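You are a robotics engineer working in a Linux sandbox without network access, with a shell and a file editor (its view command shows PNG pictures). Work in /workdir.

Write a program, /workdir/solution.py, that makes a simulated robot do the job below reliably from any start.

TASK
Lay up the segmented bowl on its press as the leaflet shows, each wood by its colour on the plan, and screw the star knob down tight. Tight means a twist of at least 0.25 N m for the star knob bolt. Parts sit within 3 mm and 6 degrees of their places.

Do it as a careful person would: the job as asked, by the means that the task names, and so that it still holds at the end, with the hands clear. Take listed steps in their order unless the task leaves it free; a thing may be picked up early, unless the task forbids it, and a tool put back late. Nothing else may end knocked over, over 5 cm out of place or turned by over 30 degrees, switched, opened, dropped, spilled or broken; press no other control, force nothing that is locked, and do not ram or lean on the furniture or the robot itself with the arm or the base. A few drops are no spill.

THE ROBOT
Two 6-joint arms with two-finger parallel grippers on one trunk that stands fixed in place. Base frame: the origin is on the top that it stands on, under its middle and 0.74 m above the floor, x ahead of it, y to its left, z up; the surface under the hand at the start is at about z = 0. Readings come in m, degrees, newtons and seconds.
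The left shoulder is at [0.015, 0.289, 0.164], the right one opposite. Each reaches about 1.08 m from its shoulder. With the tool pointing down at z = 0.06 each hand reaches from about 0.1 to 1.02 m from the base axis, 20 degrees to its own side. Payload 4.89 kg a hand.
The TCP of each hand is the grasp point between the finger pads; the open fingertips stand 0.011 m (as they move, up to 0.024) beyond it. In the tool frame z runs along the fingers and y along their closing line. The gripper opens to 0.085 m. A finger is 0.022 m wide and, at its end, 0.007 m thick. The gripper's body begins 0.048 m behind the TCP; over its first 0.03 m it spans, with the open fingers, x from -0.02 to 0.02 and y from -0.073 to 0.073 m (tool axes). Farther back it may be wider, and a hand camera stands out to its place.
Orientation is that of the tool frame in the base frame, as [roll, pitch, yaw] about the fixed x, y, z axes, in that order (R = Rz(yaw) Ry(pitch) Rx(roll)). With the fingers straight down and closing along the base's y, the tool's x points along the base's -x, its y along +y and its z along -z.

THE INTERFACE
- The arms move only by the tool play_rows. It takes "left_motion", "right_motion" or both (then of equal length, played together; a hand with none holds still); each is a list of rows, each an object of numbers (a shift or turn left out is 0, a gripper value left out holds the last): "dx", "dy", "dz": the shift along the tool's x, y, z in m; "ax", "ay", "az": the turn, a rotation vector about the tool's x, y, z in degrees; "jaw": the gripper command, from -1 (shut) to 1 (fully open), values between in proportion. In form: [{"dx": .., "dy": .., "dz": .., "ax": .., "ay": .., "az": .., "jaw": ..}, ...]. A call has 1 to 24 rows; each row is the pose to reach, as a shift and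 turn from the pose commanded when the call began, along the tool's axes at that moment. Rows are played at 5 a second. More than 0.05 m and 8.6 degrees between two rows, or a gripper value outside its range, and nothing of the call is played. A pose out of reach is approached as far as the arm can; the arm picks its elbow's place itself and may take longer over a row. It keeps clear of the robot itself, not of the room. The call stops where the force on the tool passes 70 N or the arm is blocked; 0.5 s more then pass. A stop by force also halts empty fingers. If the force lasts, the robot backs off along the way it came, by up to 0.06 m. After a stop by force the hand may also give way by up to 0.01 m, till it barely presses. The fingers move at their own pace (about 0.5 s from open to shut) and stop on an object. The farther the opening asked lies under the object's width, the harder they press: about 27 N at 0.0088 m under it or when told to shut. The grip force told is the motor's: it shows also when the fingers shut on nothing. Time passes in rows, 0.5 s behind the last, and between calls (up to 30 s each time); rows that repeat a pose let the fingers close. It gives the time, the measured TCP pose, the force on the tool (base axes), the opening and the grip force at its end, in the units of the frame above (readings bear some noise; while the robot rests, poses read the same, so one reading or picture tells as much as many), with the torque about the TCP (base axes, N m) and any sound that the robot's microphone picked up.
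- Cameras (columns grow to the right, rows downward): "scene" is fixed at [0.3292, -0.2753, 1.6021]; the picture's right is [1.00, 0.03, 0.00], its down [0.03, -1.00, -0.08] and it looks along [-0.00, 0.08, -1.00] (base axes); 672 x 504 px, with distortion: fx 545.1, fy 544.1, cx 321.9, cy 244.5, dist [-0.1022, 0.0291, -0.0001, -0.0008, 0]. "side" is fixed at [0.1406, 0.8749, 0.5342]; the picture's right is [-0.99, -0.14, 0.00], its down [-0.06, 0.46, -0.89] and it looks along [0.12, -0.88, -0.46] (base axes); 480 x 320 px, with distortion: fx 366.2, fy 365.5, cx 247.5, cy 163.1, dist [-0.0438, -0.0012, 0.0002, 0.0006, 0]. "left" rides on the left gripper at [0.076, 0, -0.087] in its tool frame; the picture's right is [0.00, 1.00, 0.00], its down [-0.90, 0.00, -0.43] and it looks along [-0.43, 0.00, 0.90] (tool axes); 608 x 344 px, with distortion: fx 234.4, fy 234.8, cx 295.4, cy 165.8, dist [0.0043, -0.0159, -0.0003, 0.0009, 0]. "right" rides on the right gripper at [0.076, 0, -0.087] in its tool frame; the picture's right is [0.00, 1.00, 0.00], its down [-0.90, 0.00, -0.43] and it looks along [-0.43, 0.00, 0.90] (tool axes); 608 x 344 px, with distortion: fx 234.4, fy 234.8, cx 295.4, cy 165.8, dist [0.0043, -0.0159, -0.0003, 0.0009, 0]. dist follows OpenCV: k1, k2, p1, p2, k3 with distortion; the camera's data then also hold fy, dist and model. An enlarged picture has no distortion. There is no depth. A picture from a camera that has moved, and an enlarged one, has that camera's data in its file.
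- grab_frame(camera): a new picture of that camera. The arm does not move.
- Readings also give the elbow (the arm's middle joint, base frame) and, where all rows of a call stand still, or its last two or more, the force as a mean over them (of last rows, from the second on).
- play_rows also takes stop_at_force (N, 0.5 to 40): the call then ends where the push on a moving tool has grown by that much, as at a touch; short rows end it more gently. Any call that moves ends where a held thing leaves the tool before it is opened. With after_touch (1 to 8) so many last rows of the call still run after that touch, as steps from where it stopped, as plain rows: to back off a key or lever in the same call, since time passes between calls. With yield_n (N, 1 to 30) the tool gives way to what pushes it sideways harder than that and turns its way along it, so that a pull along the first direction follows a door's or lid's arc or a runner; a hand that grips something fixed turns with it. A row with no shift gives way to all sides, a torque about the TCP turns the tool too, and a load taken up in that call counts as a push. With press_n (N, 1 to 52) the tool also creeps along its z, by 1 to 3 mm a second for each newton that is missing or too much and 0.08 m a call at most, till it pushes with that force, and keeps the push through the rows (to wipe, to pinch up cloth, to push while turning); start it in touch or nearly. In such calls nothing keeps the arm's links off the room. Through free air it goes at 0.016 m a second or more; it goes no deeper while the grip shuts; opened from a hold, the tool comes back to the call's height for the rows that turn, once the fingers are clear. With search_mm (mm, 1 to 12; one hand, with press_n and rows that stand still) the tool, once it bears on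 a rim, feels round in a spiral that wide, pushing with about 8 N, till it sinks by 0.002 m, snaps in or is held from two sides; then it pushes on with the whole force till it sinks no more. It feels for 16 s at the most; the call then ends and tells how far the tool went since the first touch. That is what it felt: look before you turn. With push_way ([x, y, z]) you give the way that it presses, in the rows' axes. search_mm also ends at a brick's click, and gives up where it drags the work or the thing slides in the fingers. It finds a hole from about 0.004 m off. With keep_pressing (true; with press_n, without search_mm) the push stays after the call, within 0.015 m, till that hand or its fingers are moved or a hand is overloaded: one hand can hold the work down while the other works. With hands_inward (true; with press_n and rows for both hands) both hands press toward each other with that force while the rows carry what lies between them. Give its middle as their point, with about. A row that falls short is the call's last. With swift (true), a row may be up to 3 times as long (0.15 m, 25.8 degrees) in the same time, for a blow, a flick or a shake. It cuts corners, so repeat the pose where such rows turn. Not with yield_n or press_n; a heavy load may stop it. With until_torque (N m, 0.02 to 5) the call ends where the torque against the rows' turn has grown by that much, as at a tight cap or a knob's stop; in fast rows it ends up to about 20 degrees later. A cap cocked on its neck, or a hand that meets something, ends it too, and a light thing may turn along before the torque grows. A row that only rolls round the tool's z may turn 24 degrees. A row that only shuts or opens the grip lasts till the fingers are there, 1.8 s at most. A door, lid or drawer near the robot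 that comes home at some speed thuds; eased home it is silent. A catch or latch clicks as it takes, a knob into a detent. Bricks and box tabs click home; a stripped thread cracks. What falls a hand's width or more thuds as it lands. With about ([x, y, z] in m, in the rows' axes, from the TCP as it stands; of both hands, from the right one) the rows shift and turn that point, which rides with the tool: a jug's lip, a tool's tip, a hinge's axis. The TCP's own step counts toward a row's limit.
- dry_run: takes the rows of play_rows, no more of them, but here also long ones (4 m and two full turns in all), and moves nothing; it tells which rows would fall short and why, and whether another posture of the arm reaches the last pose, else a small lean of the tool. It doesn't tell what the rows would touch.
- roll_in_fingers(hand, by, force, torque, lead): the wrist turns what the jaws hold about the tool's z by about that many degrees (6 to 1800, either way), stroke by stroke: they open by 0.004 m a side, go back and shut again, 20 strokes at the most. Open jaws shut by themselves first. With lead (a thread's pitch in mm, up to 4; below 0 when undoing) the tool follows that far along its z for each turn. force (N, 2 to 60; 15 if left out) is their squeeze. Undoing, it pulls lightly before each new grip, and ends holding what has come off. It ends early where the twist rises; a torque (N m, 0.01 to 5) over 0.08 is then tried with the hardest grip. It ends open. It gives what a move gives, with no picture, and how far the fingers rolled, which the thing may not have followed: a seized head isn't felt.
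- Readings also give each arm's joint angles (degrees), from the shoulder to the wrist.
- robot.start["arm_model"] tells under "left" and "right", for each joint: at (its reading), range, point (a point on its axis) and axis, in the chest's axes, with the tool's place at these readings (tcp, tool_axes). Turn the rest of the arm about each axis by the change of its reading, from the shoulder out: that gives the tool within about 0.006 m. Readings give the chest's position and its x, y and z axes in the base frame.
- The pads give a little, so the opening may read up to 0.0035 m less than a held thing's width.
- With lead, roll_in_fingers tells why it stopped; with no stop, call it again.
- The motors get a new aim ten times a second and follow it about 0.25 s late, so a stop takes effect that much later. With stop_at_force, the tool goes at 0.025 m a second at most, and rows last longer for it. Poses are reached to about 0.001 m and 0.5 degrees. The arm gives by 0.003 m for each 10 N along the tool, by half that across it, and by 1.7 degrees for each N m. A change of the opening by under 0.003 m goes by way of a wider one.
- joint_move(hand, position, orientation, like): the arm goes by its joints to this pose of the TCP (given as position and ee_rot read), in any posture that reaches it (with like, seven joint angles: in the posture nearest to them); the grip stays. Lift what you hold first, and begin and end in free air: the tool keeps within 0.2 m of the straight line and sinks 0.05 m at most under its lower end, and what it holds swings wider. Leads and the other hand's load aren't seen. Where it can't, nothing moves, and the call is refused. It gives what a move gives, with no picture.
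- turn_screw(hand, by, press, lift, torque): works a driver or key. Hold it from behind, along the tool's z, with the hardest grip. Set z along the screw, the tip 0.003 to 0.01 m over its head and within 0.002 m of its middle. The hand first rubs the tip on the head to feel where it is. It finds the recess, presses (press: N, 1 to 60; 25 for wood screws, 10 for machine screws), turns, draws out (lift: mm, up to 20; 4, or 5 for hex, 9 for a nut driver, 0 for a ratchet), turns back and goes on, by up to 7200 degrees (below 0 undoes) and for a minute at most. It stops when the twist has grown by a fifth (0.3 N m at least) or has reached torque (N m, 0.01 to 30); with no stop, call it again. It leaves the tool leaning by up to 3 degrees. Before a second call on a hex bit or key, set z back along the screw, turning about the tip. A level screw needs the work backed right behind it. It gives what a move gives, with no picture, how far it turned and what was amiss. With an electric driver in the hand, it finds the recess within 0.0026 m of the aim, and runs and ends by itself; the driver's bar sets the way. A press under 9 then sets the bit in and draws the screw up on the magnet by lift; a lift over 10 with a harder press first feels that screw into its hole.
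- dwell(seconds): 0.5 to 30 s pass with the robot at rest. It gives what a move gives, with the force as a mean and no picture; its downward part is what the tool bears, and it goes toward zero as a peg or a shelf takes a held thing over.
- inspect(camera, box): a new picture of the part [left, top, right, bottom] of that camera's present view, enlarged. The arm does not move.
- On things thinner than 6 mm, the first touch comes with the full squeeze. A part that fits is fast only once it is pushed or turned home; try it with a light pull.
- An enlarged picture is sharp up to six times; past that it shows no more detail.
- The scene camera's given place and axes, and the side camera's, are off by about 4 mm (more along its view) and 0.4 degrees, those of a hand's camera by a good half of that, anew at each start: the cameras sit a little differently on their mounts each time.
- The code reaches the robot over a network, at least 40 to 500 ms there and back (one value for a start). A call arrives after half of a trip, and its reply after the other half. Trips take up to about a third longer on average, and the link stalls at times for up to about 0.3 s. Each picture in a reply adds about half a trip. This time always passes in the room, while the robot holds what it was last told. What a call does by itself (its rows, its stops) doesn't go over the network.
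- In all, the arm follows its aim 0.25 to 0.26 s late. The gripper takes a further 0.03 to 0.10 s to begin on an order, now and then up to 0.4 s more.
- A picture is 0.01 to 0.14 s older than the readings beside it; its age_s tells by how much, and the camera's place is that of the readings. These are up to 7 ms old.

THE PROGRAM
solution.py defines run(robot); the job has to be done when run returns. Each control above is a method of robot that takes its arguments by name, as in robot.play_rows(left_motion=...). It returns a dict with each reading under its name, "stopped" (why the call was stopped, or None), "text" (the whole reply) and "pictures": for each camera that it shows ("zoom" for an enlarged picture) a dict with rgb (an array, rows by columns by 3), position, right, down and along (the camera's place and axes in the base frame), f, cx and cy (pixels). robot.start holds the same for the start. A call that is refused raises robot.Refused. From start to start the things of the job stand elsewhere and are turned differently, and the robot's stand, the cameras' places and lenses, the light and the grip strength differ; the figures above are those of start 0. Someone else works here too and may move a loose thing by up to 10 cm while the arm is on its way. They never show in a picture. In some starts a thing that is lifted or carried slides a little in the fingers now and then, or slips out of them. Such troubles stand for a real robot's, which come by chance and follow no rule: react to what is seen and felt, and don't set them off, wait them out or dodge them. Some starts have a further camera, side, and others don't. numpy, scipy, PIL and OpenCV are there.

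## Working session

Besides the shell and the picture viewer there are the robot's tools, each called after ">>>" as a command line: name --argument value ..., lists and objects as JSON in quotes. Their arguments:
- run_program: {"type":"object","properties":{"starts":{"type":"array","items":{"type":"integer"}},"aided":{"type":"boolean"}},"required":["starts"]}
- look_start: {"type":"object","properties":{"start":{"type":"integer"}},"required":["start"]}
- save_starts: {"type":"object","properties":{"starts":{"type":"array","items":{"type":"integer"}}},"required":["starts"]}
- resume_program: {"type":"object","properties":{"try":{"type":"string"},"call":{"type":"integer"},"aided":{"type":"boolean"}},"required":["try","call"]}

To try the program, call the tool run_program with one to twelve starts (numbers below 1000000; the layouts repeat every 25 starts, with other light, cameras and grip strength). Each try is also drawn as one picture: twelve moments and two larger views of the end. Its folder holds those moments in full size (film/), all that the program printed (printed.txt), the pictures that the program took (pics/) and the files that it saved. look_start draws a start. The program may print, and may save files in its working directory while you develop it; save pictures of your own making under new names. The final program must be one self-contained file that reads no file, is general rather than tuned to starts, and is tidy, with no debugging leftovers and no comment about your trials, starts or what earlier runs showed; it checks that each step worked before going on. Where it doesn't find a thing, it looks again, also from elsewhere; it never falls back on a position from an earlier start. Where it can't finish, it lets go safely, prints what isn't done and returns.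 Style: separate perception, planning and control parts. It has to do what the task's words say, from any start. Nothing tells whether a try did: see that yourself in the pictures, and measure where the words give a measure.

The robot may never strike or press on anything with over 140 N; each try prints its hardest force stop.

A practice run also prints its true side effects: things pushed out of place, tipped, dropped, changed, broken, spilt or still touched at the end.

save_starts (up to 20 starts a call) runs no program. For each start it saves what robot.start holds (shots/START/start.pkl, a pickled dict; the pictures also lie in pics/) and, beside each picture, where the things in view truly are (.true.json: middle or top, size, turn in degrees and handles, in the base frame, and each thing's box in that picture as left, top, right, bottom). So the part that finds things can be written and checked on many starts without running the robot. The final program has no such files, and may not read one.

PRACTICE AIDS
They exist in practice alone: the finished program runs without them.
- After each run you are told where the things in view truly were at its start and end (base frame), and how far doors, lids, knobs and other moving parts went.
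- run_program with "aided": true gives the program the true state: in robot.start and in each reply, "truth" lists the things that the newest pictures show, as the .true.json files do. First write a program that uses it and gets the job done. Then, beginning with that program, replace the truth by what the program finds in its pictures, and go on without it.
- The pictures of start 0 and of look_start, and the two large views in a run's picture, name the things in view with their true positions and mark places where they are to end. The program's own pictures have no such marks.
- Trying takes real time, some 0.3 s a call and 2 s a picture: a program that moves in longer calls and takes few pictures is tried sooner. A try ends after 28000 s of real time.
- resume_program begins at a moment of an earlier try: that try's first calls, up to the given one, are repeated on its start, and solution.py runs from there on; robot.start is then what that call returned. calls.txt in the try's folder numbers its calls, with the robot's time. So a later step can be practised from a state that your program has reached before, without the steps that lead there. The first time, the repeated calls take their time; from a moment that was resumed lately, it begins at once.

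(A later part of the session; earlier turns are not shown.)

```bash
cd /workdir; cat src/20_picture.py src/21_edges.py src/22_finder.py
```

```text
# ======================================================================================
# Perception
# ======================================================================================

class Picture:
    """A picture without distortion; its pose has x to the right, y downward and z along the view."""

    def __init__(self, rgb, pose, focal, centre):
        self.rgb, self.pose, self.focal, self.centre = rgb, pose, focal, np.asarray(centre, float)
        self.size = np.array(rgb.shape[1::-1])
        self._smooth = None

    @classmethod
    def from_reply(cls, data):
        left, _, right = np.linalg.svd(np.array([data["right"], data["down"], data["along"]], float).T)
        pose = frame(1000 * np.asarray(data["position"], float), left @ right)
        return cls(np.asarray(data["rgb"]), pose, float(data["f"]), (data["cx"], data["cy"]))

    def placed(self, pose):
        return Picture(self.rgb, pose, self.focal, self.centre)

    @property
    def eye(self):
        return self.pose[:3, 3]

    @property
    def smooth(self):
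        if self._smooth is None:
            self._smooth = cv2.GaussianBlur(self.rgb.astype(np.float32), (0, 0), 0.7)
        return self._smooth

    def project(self, points):
        local = (points - self.eye) @ self.pose[:3, :3]
        return self.centre + self.focal * local[..., :2] / np.maximum(local[..., 2:], 1.0)

    def on_level(self, pixels, height):
        """The points at a height that pixels show."""
        pixels = (np.asarray(pixels, float) - self.centre) / self.focal
        rays = np.concatenate([pixels, np.ones_like(pixels[..., :1])], -1) @ self.pose[:3, :3].T
        return self.eye + rays * (height - self.eye[2]) / rays[..., 2:]

    def holds(self, pixels, border=0.0):
        return np.all((pixels >= border) & (pixels <= self.size - 1 - border), -1)

    def pixels_per_mm(self, point):
        return self.focal / max((point - self.eye) @ self.pose[:3, 2], 1.0)

    def frame_round(self, points, border):
        """The box [left, top, right, bottom] in this view that holds the points with a border."""
        pixels, border = self.project(points), border * self.pixels_per_mm(np.mean(points, 0))
        low = np.clip(pixels.min(0) - border, 0, self.size - 60)
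        return np.r_[low, np.clip(pixels.max(0) + border, low + 60, self.size)]


def top_view(pictures, x_range, y_range, scale):
    """Pictures from one place, redrawn as one view straight down, scale pixels to the mm of table.

    What none of them shows is black.
    """
    eye = pictures[0].eye
    size = int((x_range[1] - x_range[0]) * scale), int((y_range[1] - y_range[0]) * scale)
    view = Picture(np.zeros((size[1], size[0], 3), np.uint8), frame(eye, np.diag([1.0, -1, -1])), scale * eye[2],
                   (scale * (eye[0] - x_range[0]), scale * (y_range[1] - eye[1])))
    points = view.on_level(np.dstack(np.meshgrid(np.arange(size[0]), np.arange(size[1]))), 0.0)
    for picture in pictures:
        pixels = picture.project(points).astype(np.float32)
        shown = picture.holds(pixels, 2)
        view.rgb[shown] = np.maximum(cv2.remap(picture.rgb, pixels, None, cv2.INTER_LINEAR)[shown], 1)
    return view


def outline(thing, eye):
    """A thing's edges as seen from a place: points with tangents, in its own frame."""
    eye, edges = carry(inverse(thing.pose), eye), [thing.shape.edges]
    for x, y, bottom, top, radius in thing.shape.rods:
        towards = eye[:2] - (x, y)
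        if length(towards) > 1.5 * radius:
            for side in (-1, 1):
                way = bearing(towards) + side * math.degrees(math.acos(radius / length(towards)))
                foot = (x, y, 0) + radius * heading(way)
                edges.append(line(foot + bottom * UP, foot + top * UP, 2.0))
    return np.vstack(edges)


def in_sight(points, eye, things, balls):
    """Which points neither things nor the robot's balls hide from the eye."""
    rays = unit(eye - points)
    steps = points[:, None] + rays[:, None] * np.array([1, 2, 3.5, 6, 9, 13, 18, 24, 31, 40, 52, 68, 90])[:, None]
    seen = np.ones(len(points), bool)
    for thing in things:
        near = length(steps - thing.centre) < thing.shape.reach
        if near.any():
            seen[np.nonzero(near)[0][thing.distance(steps[near]) < -0.12]] = False
    offsets = balls[None, :, :3] - points[:, None]
    along = np.sum(offsets * rays[:, None], -1)
    between = (along > 0) & (along < length(eye - points)[:, None] - balls[:, 3])
    return seen & ~np.any(between & (np.sum(offsets**2, -1) - along**2 < balls[:, 3] ** 2), 1)


def find_edges(picture, pose, edges, reach, contrast=None):
    """Looks across each model edge, up to reach pixels to either side, for the edge in the picture.

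    contrast gives, for each point, the change of colour expected towards the left of its tangent.
    Returns the pixels found, the directions looked along, and where there was an edge.
    """
    pixels = picture.project(carry(pose, edges[:, :3]))
    ahead = picture.project(carry(pose, edges[:, :3] + 0.2 * edges[:, 3:])) - pixels
    along = unit(ahead)
    across = np.c_[along[:, 1], -along[:, 0]]
    offsets = np.arange(-math.ceil(reach) - 1.5, math.ceil(reach) + 1.6, 0.5)
    profile = 0
    for aside in (-1.5, 0, 1.5):
        where = pixels[:, None] + offsets[:, None] * across[:, None] + aside * along[:, None]
        profile += cv2.remap(picture.smooth, where.astype(np.float32), None, cv2.INTER_CUBIC,
                             borderMode=cv2.BORDER_REPLICATE) / 3
    change, offsets = (profile[:, 4:] - profile[:, :-4]) / 2, offsets[2:-2]
    if contrast is None:
        strength = length(change - 0.6 * change.mean(-1, keepdims=True))
    else:
        strength = np.sum(change * contrast[:, None], -1)
    rows = np.arange(len(edges))
    peaks = (strength[:, 1:-1] >= strength[:, :-2]) & (strength[:, 1:-1] >= strength[:, 2:])
    best = 1 + np.argmax(peaks * strength[:, 1:-1] * np.exp(-(offsets[1:-1] / reach) ** 2), 1)
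    before, peak, after = (strength[rows, best + k] for k in (-1, 0, 1))
    found = offsets[best] + 0.25 * (before - after) / np.minimum(before - 2 * peak + after, -1e-6)
    good = peaks[rows, best - 1] & (peak > 0.6 + 0.012 * profile.mean((1, 2)))
    return pixels + np.where(good, found, 0)[:, None] * across, across, good


def rightly_matched(model, found, across, scale):
    """Which edges found in a picture lie nearer to their own model edge than to one beside it."""
    aside = np.sum((model[None] - model[:, None]) * across[:, None], -1)
    error = np.sum((found - model) * across, 1)[:, None]
    ahead = np.sqrt(np.maximum(length(model[None] - model[:, None]) ** 2 - aside**2, 0))
    rival = (np.abs(across @ across.T) > 0.95) & (ahead < 3 * scale) & (np.abs(aside) > 0.3 * scale + 0.15 * ahead)
    return ~np.any(rival & (np.abs(error - aside) < np.abs(error)), 1)


def solve(misfit, start, spread):
    """The values, near zero as spread says, that make a misfit in pixels small; outliers count little."""
    free = np.flatnonzero(spread)

    def expand(scaled):
        values = np.zeros(len(spread))
        values[free] = scaled * spread[free]
        return values

    def robust(scaled):
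        errors = misfit(expand(scaled))
        return np.r_[errors * np.sqrt(np.log1p(errors**2) / np.maximum(errors**2, 1e-12)), 2 * scaled]

    return expand(least_squares(robust, start[free] / spread[free], method="lm", xtol=1e-4, ftol=1e-5).x)


def refine(thing, views, spread, reaches, others=(), axes=None):
    """Fits a thing's edges to views, each a picture with the robot's balls at that moment.

    spread says how far the pose may be off along and about axes (the thing's own if none are
    given); reaches are the search widths of the rounds, in mm. Returns the thing at its fitted
    pose, and the share of its edges in sight that the pictures bear out.
    """
    axes = thing.pose @ shift(*thing.shape.centre) if axes is None else axes
    held, values, spread = inverse(axes) @ thing.pose, np.zeros(6), np.array(spread, float)

    def pose_for(twist):
        return axes @ from_twist(twist) @ held

    def errors(twist):
        pose = pose_for(twist)
        return np.concatenate([np.sum((picture.project(carry(pose, points)) - pixels) * across, 1)
                               for picture, points, pixels, across, _ in matches])

    for reach in reaches:
        trial, matches, count = Thing(thing.shape, pose_for(values)), [], 0
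        for picture, balls in views:
            edges, scale = outline(trial, picture.eye), picture.pixels_per_mm(trial.centre)
            points = carry(trial.pose, edges[:, :3])
            apart_from_others = np.all([other.distance(points) > 2 for other in others], 0)
            edges = edges[picture.holds(picture.project(points), 4) & apart_from_others
                          & in_sight(points, picture.eye, [trial, *others], balls)]
            if len(edges):
                pixels, across, good = find_edges(picture, trial.pose, edges, max(1.5, reach * scale))
                own = rightly_matched(picture.project(carry(trial.pose, edges[:, :3])), pixels, across, scale)
                good &= own
                matches.append((picture, edges[good, :3], pixels[good], across[good], max(0.8, 0.45 * scale)))
                count += own.sum()
        if sum(len(match[1]) for match in matches) < 12:
            return thing, 0.0
        values = solve(errors, values, spread)
    limits = np.concatenate([np.full(len(match[1]), match[4]) for match in matches])
    support = np.sum(np.abs(errors(values)) < limits) / max(count, 0.2 * len(thing.shape.edges))
    return Thing(thing.shape, pose_for(values), thing.seated), support


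def quarter_turn(picture, pose, radius, height):
    """The logarithms of the colours round a circle, degree by degree, summed over its four quarters."""
    pixels = picture.project(carry(pose, radius * heading(np.arange(360)) + height * UP))
    colours = cv2.remap(picture.smooth, pixels[None].astype(np.float32), None, cv2.INTER_LINEAR)
    return np.log(colours + 4).reshape(4, 90, 3).sum(0)


def by_its_holes(picture, ring):
    """The rim ring, turned so that its holes lie on the dark spots of its band."""
    brightness = quarter_turn(picture, ring.pose, RING_HOLES, RING_HEIGHT)[:, 0]
    spots = sum(np.roll(brightness, step) for step in (-1, 0, 1)) - 0.75 * sum(np.roll(brightness, step) for step in (-6, -5, 5, 6))
    return Thing(RING, ring.pose @ turn("z", np.argmin(spots)))


@dataclass
class Plan:
    """The plan on the press. Its frame has a cream inner field at 0 degrees; red_at is -22.5 or 22.5."""
    pose: np.ndarray
    red_at: float

    @classmethod
    def read(cls, view, press):
        """The plan as a top view shows it: the rings of fields repeat four times a turn."""
        def phase(fields, weights):
            colours = quarter_turn(view, press.pose, np.mean(fields), PLAN_HEIGHT)
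            return math.degrees(np.angle(colours @ weights @ np.exp(4j * np.radians(np.arange(90))))) / 4

        cream, red = phase(INNER_FIELDS, (0, 1, 0)), phase(OUTER_FIELDS, (1, -1, 0))
        return cls(press.pose @ turn("z", cream), 22.5 if (red - cream) % 90 < 45 else -22.5)

    def seats(self, shape):
        """The poses in which a segment or the rim ring may sit."""
        first = {SHORT_CREAM: 0.0, SHORT_BROWN: 45.0, LONG_CREAM: -self.red_at}.get(shape, self.red_at)
        layer = 2 if shape is RING else int(shape in (LONG_RED, LONG_CREAM))
        place = shift(0, (SHORT_RADIUS, LONG_RADIUS, 0)[layer], DISC_HEIGHT + layer * SEGMENT_HEIGHT)
        return [self.pose @ turn("z", first + 90 * k - 90) @ place for k in range(4)]

    def edges(self):
        """The borders of the fields, each run with the field on its left, and the contrast there."""
        edges, contrast = [], []
        for (inner, outer), middles in ((INNER_FIELDS, (0, 45)), (OUTER_FIELDS, (-self.red_at, self.red_at))):
            for (cream, middle), k in itertools.product(zip((True, False), middles), range(4)):
                grown = -0.7 if cream else 0.0
                low, high = middle + 90 * k - 20.16, middle + 90 * k + 20.16
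                centre = PLAN_HEIGHT * UP
                sides = [centre + np.outer(ends, heading(way)) + grown * heading(way + aside)
                         for ends, way, aside in (((inner, outer), low, -90), ((outer, inner), high, 90))]
                border = np.vstack([circle(centre, outer + grown, 12, low + 1, high - 1),
                                    circle(centre, inner - grown, 12, low + 1, high - 1) * (1, 1, 1, -1, -1, -1),
                                    *(line(*side) for side in sides)])
                edges.append(border)
                contrast += [(0, 0, 1) if cream else (0, -1, 0)] * len(border)
        edges = np.vstack(edges)
        outside_disc = length(edges[:, :2]) > 80
        return edges[outside_disc], np.array(contrast, float)[outside_disc]


def fit_plan(plan, views, things, camera_spread, reaches):
    """Fits the plan to views, and with it the error of the camera's mounting.

    Returns the plan, that error, and the share of the fields' borders that the pictures bear out.
    """
    edges, contrast = plan.edges()
    spread = np.r_[20, 20, 1.5 * any(camera_spread), 0, 0, 10, camera_spread]
    values = np.zeros(12)

    def errors(trial):
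        pose, error = plan.pose @ from_twist(trial[:6]), from_twist(trial[6:])
        return np.concatenate([np.sum((picture.placed(picture.pose @ error).project(carry(pose, points)) - pixels)
                                      * across, 1) for picture, points, pixels, across in matches])

    for reach in reaches:
        pose, matches, count = plan.pose @ from_twist(values[:6]), [], 0
        for picture, balls in views:
            moved = picture.placed(picture.pose @ from_twist(values[6:]))
            points = carry(pose, edges[:, :3])
            seen = moved.holds(moved.project(points), 6) & in_sight(points, moved.eye, things, balls)
            if seen.any():
                width = max(2.0, reach * moved.pixels_per_mm(pose[:3, 3]))
                pixels, across, good = find_edges(moved, pose, edges[seen], width, contrast[seen])
                matches.append((picture, edges[seen][good, :3], pixels[good], across[good]))
                count += seen.sum()
        if sum(len(match[1]) for match in matches) < 60:
            return plan, np.eye(4), 0.0
        values = solve(errors, values, spread)
    support = np.sum(np.abs(errors(values)) < 1) / count
    return Plan(plan.pose @ from_twist(values[:6]), plan.red_at), from_twist(values[6:]), support


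# ln(red / green), ln(blue / green) and ln(green), each less the table's
COLOURS = {
    "table": [(0.0, 0.0, 0.0), (0.0, -0.03, -0.7)],
    "grey": [(0.38, -0.02, 0.5), (0.34, -0.05, -0.9), (0.14, -0.03, -1.6)],
    "cream": [(0.5, -0.26, 0.3), (0.45, -0.16, 1.0)],
    "tan": [(0.62, -0.45, 0.0), (0.84, -0.7, 0.0)],
    "brown": [(0.74, -0.29, -0.7)],
    "red": [(1.3, -0.35, -0.6)],
}


def colour_masks(picture, sample):
    """For each colour of the job, the pixels that have it; most pixels of sample show bare table."""
    logs = np.log(picture.smooth + 4)
    tints = np.dstack([logs[..., 0] - logs[..., 1], logs[..., 2] - logs[..., 1], logs[..., 1]])
    tints -= np.median(tints[sample], 0)
    weights = np.array([1, 1, 0.15], np.float32)
    nearest = np.argmin([np.min([np.sum(((tints - np.float32(tint)) * weights) ** 2, -1) for tint in tones], 0)
                         for tones in COLOURS.values()], 0)
    return {name: (nearest == index) & picture.rgb.any(-1) for index, name in enumerate(COLOURS)}


def grown(mask, pixels):
    size = 2 * round(pixels) + 1
    return cv2.dilate(mask.astype(np.uint8), cv2.getStructuringElement(cv2.MORPH_ELLIPSE, (size, size))) > 0


def hull_of_largest(mask):
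    """The convex hull of a mask's largest patch."""
    patches, _ = cv2.findContours(mask.astype(np.uint8), cv2.RETR_EXTERNAL, cv2.CHAIN_APPROX_SIMPLE)
    hull = np.zeros(mask.shape, np.uint8)
    if patches:
        cv2.fillConvexPoly(hull, cv2.convexHull(max(patches, key=cv2.contourArea)), 1)
    return hull > 0


def silhouette(picture, thing, corner=(0, 0), size=None):
    """The pixels that a thing covers, in the whole picture or in a window of it."""
    def filled(points):
        local = (carry(thing.pose, points) - picture.eye) @ picture.pose[:3, 2]
        pixels = picture.project(carry(thing.pose, points[local > 20])) - corner
        mask = np.zeros(tuple(picture.size if size is None else size)[::-1], np.uint8)
        if len(pixels) > 2:
            cv2.fillConvexPoly(mask, cv2.convexHull(np.round(16 * pixels).astype(np.int32)), 1, shift=4)
        return mask > 0

    covered = False
    for solid in thing.shape.solids:
        part = filled(solid.corners)
        if solid.bore:
            ends = [carry(solid.pose, circle((0, 0, z), solid.bore, 36)[:, :3]) for z in (solid.bottom, solid.top)]
            part &= ~(filled(ends[0]) & filled(ends[1]))
        covered = covered | part
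    return covered


def robot_silhouette(picture, balls):
    mask = np.zeros(picture.rgb.shape[:2], np.uint8)
    for *centre, radius in balls:
        if (centre - picture.eye) @ picture.pose[:3, 2] > 1.3 * radius:
            rim = np.array(centre) + radius * heading(np.arange(0, 360, 30)) @ facing(picture.eye - centre).T
            cv2.fillConvexPoly(mask, cv2.convexHull(np.round(picture.project(rim)).astype(np.int32)), 1)
    return mask > 0


class Finder:
    """Finds things on the table by their colour and silhouette, in a top view of 1 pixel to the mm."""

    def __init__(self, view, balls, fixtures, doubt):
        """balls are the robot. It and the fixtures are left out, with a border of doubt mm."""
        self.view = view
        places = view.on_level(np.dstack(np.meshgrid(*map(np.arange, view.size))), 0.0)[..., :2]
        table = np.all((places > TABLE[0]) & (places < TABLE[1]), -1) & view.rgb.any(-1)
        robot = np.any([robot_silhouette(view, balls), *(silhouette(view, thing) for thing in fixtures)], 0)
        self.colours = colour_masks(view, table & ~robot)
        self.colours["mixed"] = ~self.colours["table"]
        table &= hull_of_largest(self.colours["table"] & ~grown(robot, doubt) & table)
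        self.open = table & ~(grown(robot, doubt) & (self.colours["grey"] | robot & self.colours["table"]))

    def account_for(self, thing, doubt=3.0):
        """Takes a thing's pixels out of the search."""
        covered = silhouette(self.view, thing)
        covered |= grown(covered, doubt) & ~self.colours["table"]
        self.open &= ~covered | (self.colours["grey"] if thing.shape is HOLDER else False)

    def _evidence(self, shape):
        """1 where a pixel speaks for the shape, -1 where it speaks against it."""
        return np.select([~self.open, self.colours[shape.colour], self.colours["table"]], [0, 1, -1], 0.25).astype(np.float32)

    def _template(self, shape, rest, place, yaw):
        """A thing with its heart over a place, its picture, and where the picture's corner lies."""
        heart = carry(rest, shape.heart)
        thing = Thing(shape, flat(*place[:2], 0, yaw) @ shift(-heart[0], -heart[1]) @ rest)
        pixels = self.view.project(carry(thing.pose, shape.corners))
        corner = np.floor(pixels.min(0) - 6).astype(int)
        return thing, silhouette(self.view, thing, corner, np.ceil(pixels.max(0) + 7).astype(int) - corner), corner

    def _promise(self, shape):
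        """For each pixel, how much its surroundings look like the shape's heart."""
        span = round(shape.reach + 20)
        place = self.view.on_level(self.view.size / 2, 0.0)
        kernel = 0.0
        for yaw in np.arange(0, max(shape.period, 1), 30):
            thing = self._template(shape, shape.rests[0], place, yaw)[0]
            corner = np.round(self.view.project(carry(thing.pose, shape.heart))) - span
            kernel += silhouette(self.view, thing, corner, (2 * span + 1,) * 2)
        kernel = kernel.astype(np.float32) ** 3
        return cv2.filter2D(self._evidence(shape), -1, kernel / kernel.sum(), borderType=cv2.BORDER_CONSTANT)

    def _slide(self, shape, evidence, rest, place, yaw, reach):
        """The best fit of one silhouette within reach of a place: score, place and thing."""
        thing, mask, corner = self._template(shape, rest, place, yaw)
        border = grown(mask, 4) & ~grown(mask, 1)
        offset = np.float32([[1, 0, reach - corner[0]], [0, 1, reach - corner[1]]])
        window = cv2.warpAffine(evidence, offset, (mask.shape[1] + 2 * reach, mask.shape[0] + 2 * reach))
        inside, spill = (cv2.matchTemplate(values, np.float32(part / part.sum()), cv2.TM_CCORR)
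                         for values, part in ((window, mask), (np.maximum(window, 0), border)))
        _, score, _, best = cv2.minMaxLoc(inside - 0.6 * spill)
        step = np.array([best[0] - reach, reach - best[1], 0]) / self.view.pixels_per_mm(thing.centre)
        return score, place + step, Thing(shape, frame(step) @ thing.pose)

    def _match(self, shape, pixel):
        """The pose near a pixel in which the shape fits best, and its score."""
        evidence, reach, fits = self._evidence(shape), round(8 + shape.reach / 4), []
        for rest in shape.rests:
            place = self.view.on_level(pixel, carry(rest, shape.heart)[2])
            yaws = np.arange(0, 360, 10) if shape.period == 360 or rest is not shape.rests[0] else [0]
            for yaw in yaws if shape is not LEAFLET else np.arange(-40, 41, 10):
                fits.append((*self._slide(shape, evidence, rest, place, yaw, reach), rest, yaw))
        _, place, _, rest, yaw = max(fits, key=lambda fit: fit[0])
        score, _, thing = max((self._slide(shape, evidence, rest, place, yaw + more, 8) for more in range(-6, 7, 2)),
                              key=lambda fit: fit[0])
        return score, thing

    def find(self, shapes, most=1, least_score=0.4):
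        """Up to so many things of shapes that share a colour, the clearest first."""
        promise, found = self._promise(shapes[0]), []
        for _ in range(most + 5):
            _, peak, _, pixel = cv2.minMaxLoc(promise)
            if peak < 0.05:
                break
            cv2.circle(promise, pixel, round(0.5 * shapes[0].reach), -1.0, -1)
            score, thing = max((self._match(shape, pixel) for shape in shapes), key=lambda fit: fit[0])
            if score > least_score:
                found.append((score, thing))
                promise[silhouette(self.view, thing)] = -1
        kept = []
        for score, thing in sorted(found, key=lambda fit: -fit[0]):
            if len(kept) < most and all(other.distance(thing.centre) > 0 for other in kept):
                thing.score = score #DEV
                kept.append(thing)
                self.account_for(thing)
        return kept
```

```bash
cd /workdir; cat src/23_world.py src/40_control.py
```

```text
COUNTS = {SHORT_CREAM: 4, SHORT_BROWN: 4, LONG_RED: 4, LONG_CREAM: 4, RING: 1, PLATE: 1, WASHER: 1, BOLT: 1}
SEARCH_ORDER = ((PLATE,), (RING,), (HOLDER,), (SHORT_BROWN,), (LONG_RED,), (SHORT_CREAM, LONG_CREAM), (BOLT,), (WASHER,))
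UNSEEN = Shape("what may stand on the table", "mixed", [
    box((290, 850), (-700, 700), (0, 115)), box((-100, 850), (-700, 700), (0, 40)),
    box((0, 6), (-300, 300), (0, 306), shift(590, 150) @ turn("y", 29))])


class World:
    """What is known to stand where."""

    def __init__(self, shoulders):
        self.robot = [Thing(MAST, np.eye(4))] + [Thing(ARM_BASE, shift(x, y)) for x, y, _ in shoulders]
        self.fixtures = [Thing(UNSEEN, np.eye(4))]
        self.loose, self.seated = [], []
        self.plan = None

    def things(self, without=None):
        everything = [Thing(ROOM, np.eye(4)), *self.robot, *self.fixtures, *self.loose, *self.seated]
        return [thing for thing in everything if thing is not without]

    def near(self, thing, distance=60.0):
        return [other for other in self.things(thing) if other.distance(thing.centre) < distance + thing.shape.reach]

    def count(self, shape):
        return sum(thing.shape is shape for thing in self.seated)

    def on_press(self, shape):
        return next(thing for thing in self.seated if thing.shape is shape)

    def missing(self):
        """The kinds of parts of which fewer are known than the job needs."""
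        return [shape for shape, count in COUNTS.items()
                if sum(thing.shape is shape for thing in self.loose + self.seated) < count]

    def find_fixtures(self, view, balls):
        """Finds the press with its plan, and the leaflet."""
        finder = Finder(view, balls, self.robot, 18)
        press, leaflet = finder.find([PRESS], least_score=0.6), finder.find([LEAFLET], least_score=0.12)
        if not press:
            raise Trouble("the press is not in sight")
        self.plan = fit_plan(Plan.read(view, press[0]), [(view, balls)], press, np.zeros(6), (6, 3, 2))[0]
        self.fixtures = [Thing(PRESS, self.plan.pose), *leaflet]

    def find_loose(self, view, balls, doubt):
        """Replaces what is known of the loose things by what a top view of the whole table shows."""
        finder = Finder(view, balls, self.robot, doubt)
        for thing in self.fixtures + self.seated:
            finder.account_for(thing)
        self.loose = []
        for shapes in SEARCH_ORDER:
            wanted = sum(COUNTS.get(shape, 1) - self.count(shape) for shape in shapes)
            self.loose += finder.find(shapes, wanted) if wanted else []
        self.loose = [by_its_holes(view, thing) if thing.shape is RING else thing for thing in self.loose]

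    def seats(self, shape):
        """The poses in which a kind of part may go onto the press now."""
        if shape in (PLATE, WASHER, BOLT):
            below, height = {PLATE: (RING, RING_HEIGHT - SPIGOT_HEIGHT), WASHER: (PLATE, RECESS_FLOOR),
                             BOLT: (WASHER, WASHER_HEIGHT)}[shape]
            x, y, z = (self.plan.seats(RING)[0] if below is RING else self.on_press(below).pose)[:3, 3]
            return [flat(x, y, z + height, yaw) for yaw in range(0, 360, 30)]
        return [seat for seat in self.plan.seats(shape)
                if all(length(seat[:3, 3] - thing.pose[:3, 3]) > 10 for thing in self.seated)]

    def note_seated(self, thing):
        self.loose.remove(thing)
        self.seated.append(thing)


def at_rest(thing, views, others, doubt, level=True):
    """Fits a thing that may be doubt mm off; level says that it lies flat at its known height."""
    height, tilt = (4.0, 4.0) if lean(thing.pose) > 3 else (1.5, 0.5) if level else (3.0, 1.5)
    spread = (doubt, doubt, height, tilt, tilt, min(doubt, 8.0) * bool(thing.shape.period))
    reaches = [reach for reach in (6.0, 3.0) if reach <= doubt] + [1.5, 0.8, 0.5]
    return refine(thing, views, spread, reaches, others, frame(thing.centre))


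def in_hand(thing, views, others, tool):
    """Fits a thing that the pads hold: it may have slid between them, or turned about their line."""
    slides = sorted(itertools.product((0, -6, 6), (0, 6, 12), (0, -12, 12)), key=length)
    best = thing, 0.0
    for sideways, down, swing in slides:
        guess = Thing(thing.shape, tool @ shift(sideways, 0, down) @ turn("y", swing) @ inverse(tool) @ thing.pose)
        fit = refine(guess, views, (3.0, 0.8, 3.0, 1.5, 5.0, 1.5), (4.0, 2.0, 1.0, 0.6), others, tool)
        best = max(best, fit, key=lambda candidate: candidate[1])
        if best[1] > thing.shape.clear_support:
            break
    return best


# ======================================================================================
# Control
# ======================================================================================

ROW_STEP, ROW_SWING, ROWS_PER_CALL = 44.0, 7.8, 21


class Link:
    """The robot's controls, with its newest readings."""

    def __init__(self, robot):
        self.robot, self.reading = robot, dict(robot.start)

    def call(self, control, **arguments):
        try:
            reply = getattr(self.robot, control)(**arguments)
        except self.robot.Refused as refusal:
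            raise Trouble(f"{control} was refused: {refusal}") from None
        self.reading.update(reply)
        return reply

    def lens(self, camera):
        """A camera's whole view, as it was at the start."""
        return Picture.from_reply(self.robot.start["pictures"][camera])

    def cameras(self):
        return [name for name in self.robot.start["pictures"] if name not in ("left", "right")]

    def enlarge(self, camera, corners):
        reply = self.call("inspect", camera=camera, box=[int(round(value)) for value in corners])
        return Picture.from_reply(reply["pictures"]["zoom"])

    def tiles(self, camera, count):
        """A camera's whole view, in count by count enlarged pieces."""
        size = self.lens(camera).size
        return [self.enlarge(camera, np.r_[np.maximum(size * corner / count - 6, 0),
                                           np.minimum(size * np.add(corner, 1) / count + 6, size)])
                for corner in itertools.product(range(count), repeat=2)]


class Arm:
    """One arm with its gripper and camera. Every motion starts from the measured pose."""

    def __init__(self, link, side):
        self.link, self.side = link, side
        foot = np.add(link.reading["chest position"], link.reading["arm_model"][side]["point"][0])
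        self.chain = Chain(1000 * foot)
        self.lens = link.lens(side)
        self.camera_error = np.eye(4)

    def _read(self, name):
        return np.array(self.link.reading[f"{self.side}_{name}"], float)

    @property
    def pose(self):
        rotation = Rotation.from_euler("xyz", self._read("ee_rot"), degrees=True).as_matrix()
        return frame(1000 * self._read("position"), rotation)

    @property
    def joints(self):
        return np.delete(self._read("joint angles"), 2)

    @property
    def opening(self):
        return 1000 * float(self._read("finger_gap"))

    @property
    def force(self):
        return self._read("wrist_force")

    @property
    def torque(self):
        return self._read("torque")

    @property
    def balls(self):
        return arm_balls(self.chain, self.joints, self.opening)

    def _rows(self, poses, opening=None):
        back, rows = inverse(self.pose), []
        for pose in poses:
            twist = to_twist(back @ pose) * (0.001, 0.001, 0.001, 1, 1, 1)
            rows.append(dict(zip(("dx", "dy", "dz", "ax", "ay", "az"), map(float, twist))))
            if opening is not None:
                rows[-1]["jaw"] = float(np.clip(2 * opening / FULL_OPENING - 1, -1, 1))
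        return {f"{self.side}_motion": rows}

    def play(self, poses, opening=None, **options):
        """Passes through poses, a row each; returns why the robot stopped early, or None."""
        for first in range(0, len(poses), ROWS_PER_CALL):
            part = poses[first:first + ROWS_PER_CALL]
            stopped = self.link.call("play_rows", **self._rows(part, opening), **options)["stopped"]
            if stopped:
                return stopped
            distance, angle = apart(self.pose, part[-1])
            if first + ROWS_PER_CALL < len(poses) and (distance > 6 or angle > 3):
                return "the arm fell short"
        return None

    def move(self, target, step=ROW_STEP, opening=None, **options):
        """Goes straight to a pose; returns why the robot stopped early, or None."""
        return self.play(straight(self.pose, target, step, ROW_SWING), opening, **options)

    def settle(self, target, tolerance=0.5, tries=4):
        """Works off what is left of a move; the joints creep in small steps."""
        for _ in range(tries):
            distance, angle = apart(self.pose, target)
            if distance < tolerance and angle < tolerance:
                return
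            self.move(target)

    def travel(self, space, goal, opening=None):
        """Goes through free air to a set of joint angles."""
        for _ in range(3):
            way = space.route(self.joints, goal)
            if way is None:
                raise Trouble(f"the {self.side} arm finds no free way")
            poses = []
            for leg in zip(way, way[1:]):
                poses += thinned(self.chain.tools(space.sweep(np.array(leg), 4.0)))
            stopped = self.play(poses, opening)
            if stopped and "fell short" not in stopped:
                raise Trouble(f"the {self.side} arm stopped on its way: {stopped}")
            if np.abs(self.joints - goal).max() < 4:
                return
        raise Trouble(f"the {self.side} arm did not arrive")

    def set_opening(self, opening):
        self.play([self.pose] * 3, opening)

    def close_gently(self, width):
        """Shuts the fingers step by step on something fixed, so that they do not strike it."""
        rows = [{"jaw": 2 * opening / FULL_OPENING - 1} for opening in width + np.array([6, 2, -2, -6, -10, -10.0])]
        self.link.call("play_rows", **{f"{self.side}_motion": rows})

    def roll(self, degrees, step, **options):
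        """Turns the hand about the tool's z; returns why the robot stopped early, or None."""
        count = math.ceil(abs(degrees) / step)
        rows = [{"az": float(degrees * (row + 1) / count)} for row in range(count)]
        return self.link.call("play_rows", **{f"{self.side}_motion": rows}, **options)["stopped"]

    def push_down(self, newtons, **options):
        way = [float(value) for value in -self.pose[2, :3]]
        return self.play([self.pose] * 5, press_n=newtons, push_way=way, **options)

    def look(self, points=None, border=8.0):
        """A view from the hand's camera, enlarged to the points: the picture, and the hand in it."""
        lens = self.lens.placed(self.pose @ CAMERA_MOUNT @ self.camera_error)
        picture = self.link.enlarge(self.side, (0, 0, *lens.size) if points is None else lens.frame_round(points, border))
        tool = frame(self.pose[:3, 3], (picture.pose @ inverse(CAMERA_MOUNT))[:3, :3])
        hand = hand_balls(self.opening)
        return picture.placed(tool @ CAMERA_MOUNT @ self.camera_error), np.c_[carry(tool, hand[:, :3]), hand[:, 3]]


def thinned(poses):
    """As few of closely spaced poses as make rows; the last comes twice, so that no corner is cut."""
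    kept = [poses[0]]
    for pose, following in zip(poses[1:], poses[2:]):
        distance, angle = apart(kept[-1], following)
        if distance > ROW_STEP - 6 or angle > ROW_SWING - 0.8:
            kept.append(pose)
    moves = apart(poses[0], poses[-1]) > (0.1, 0.1) or len(kept) > 1
    return kept[1:] + [poses[-1]] * (2 if moves else 0)
```

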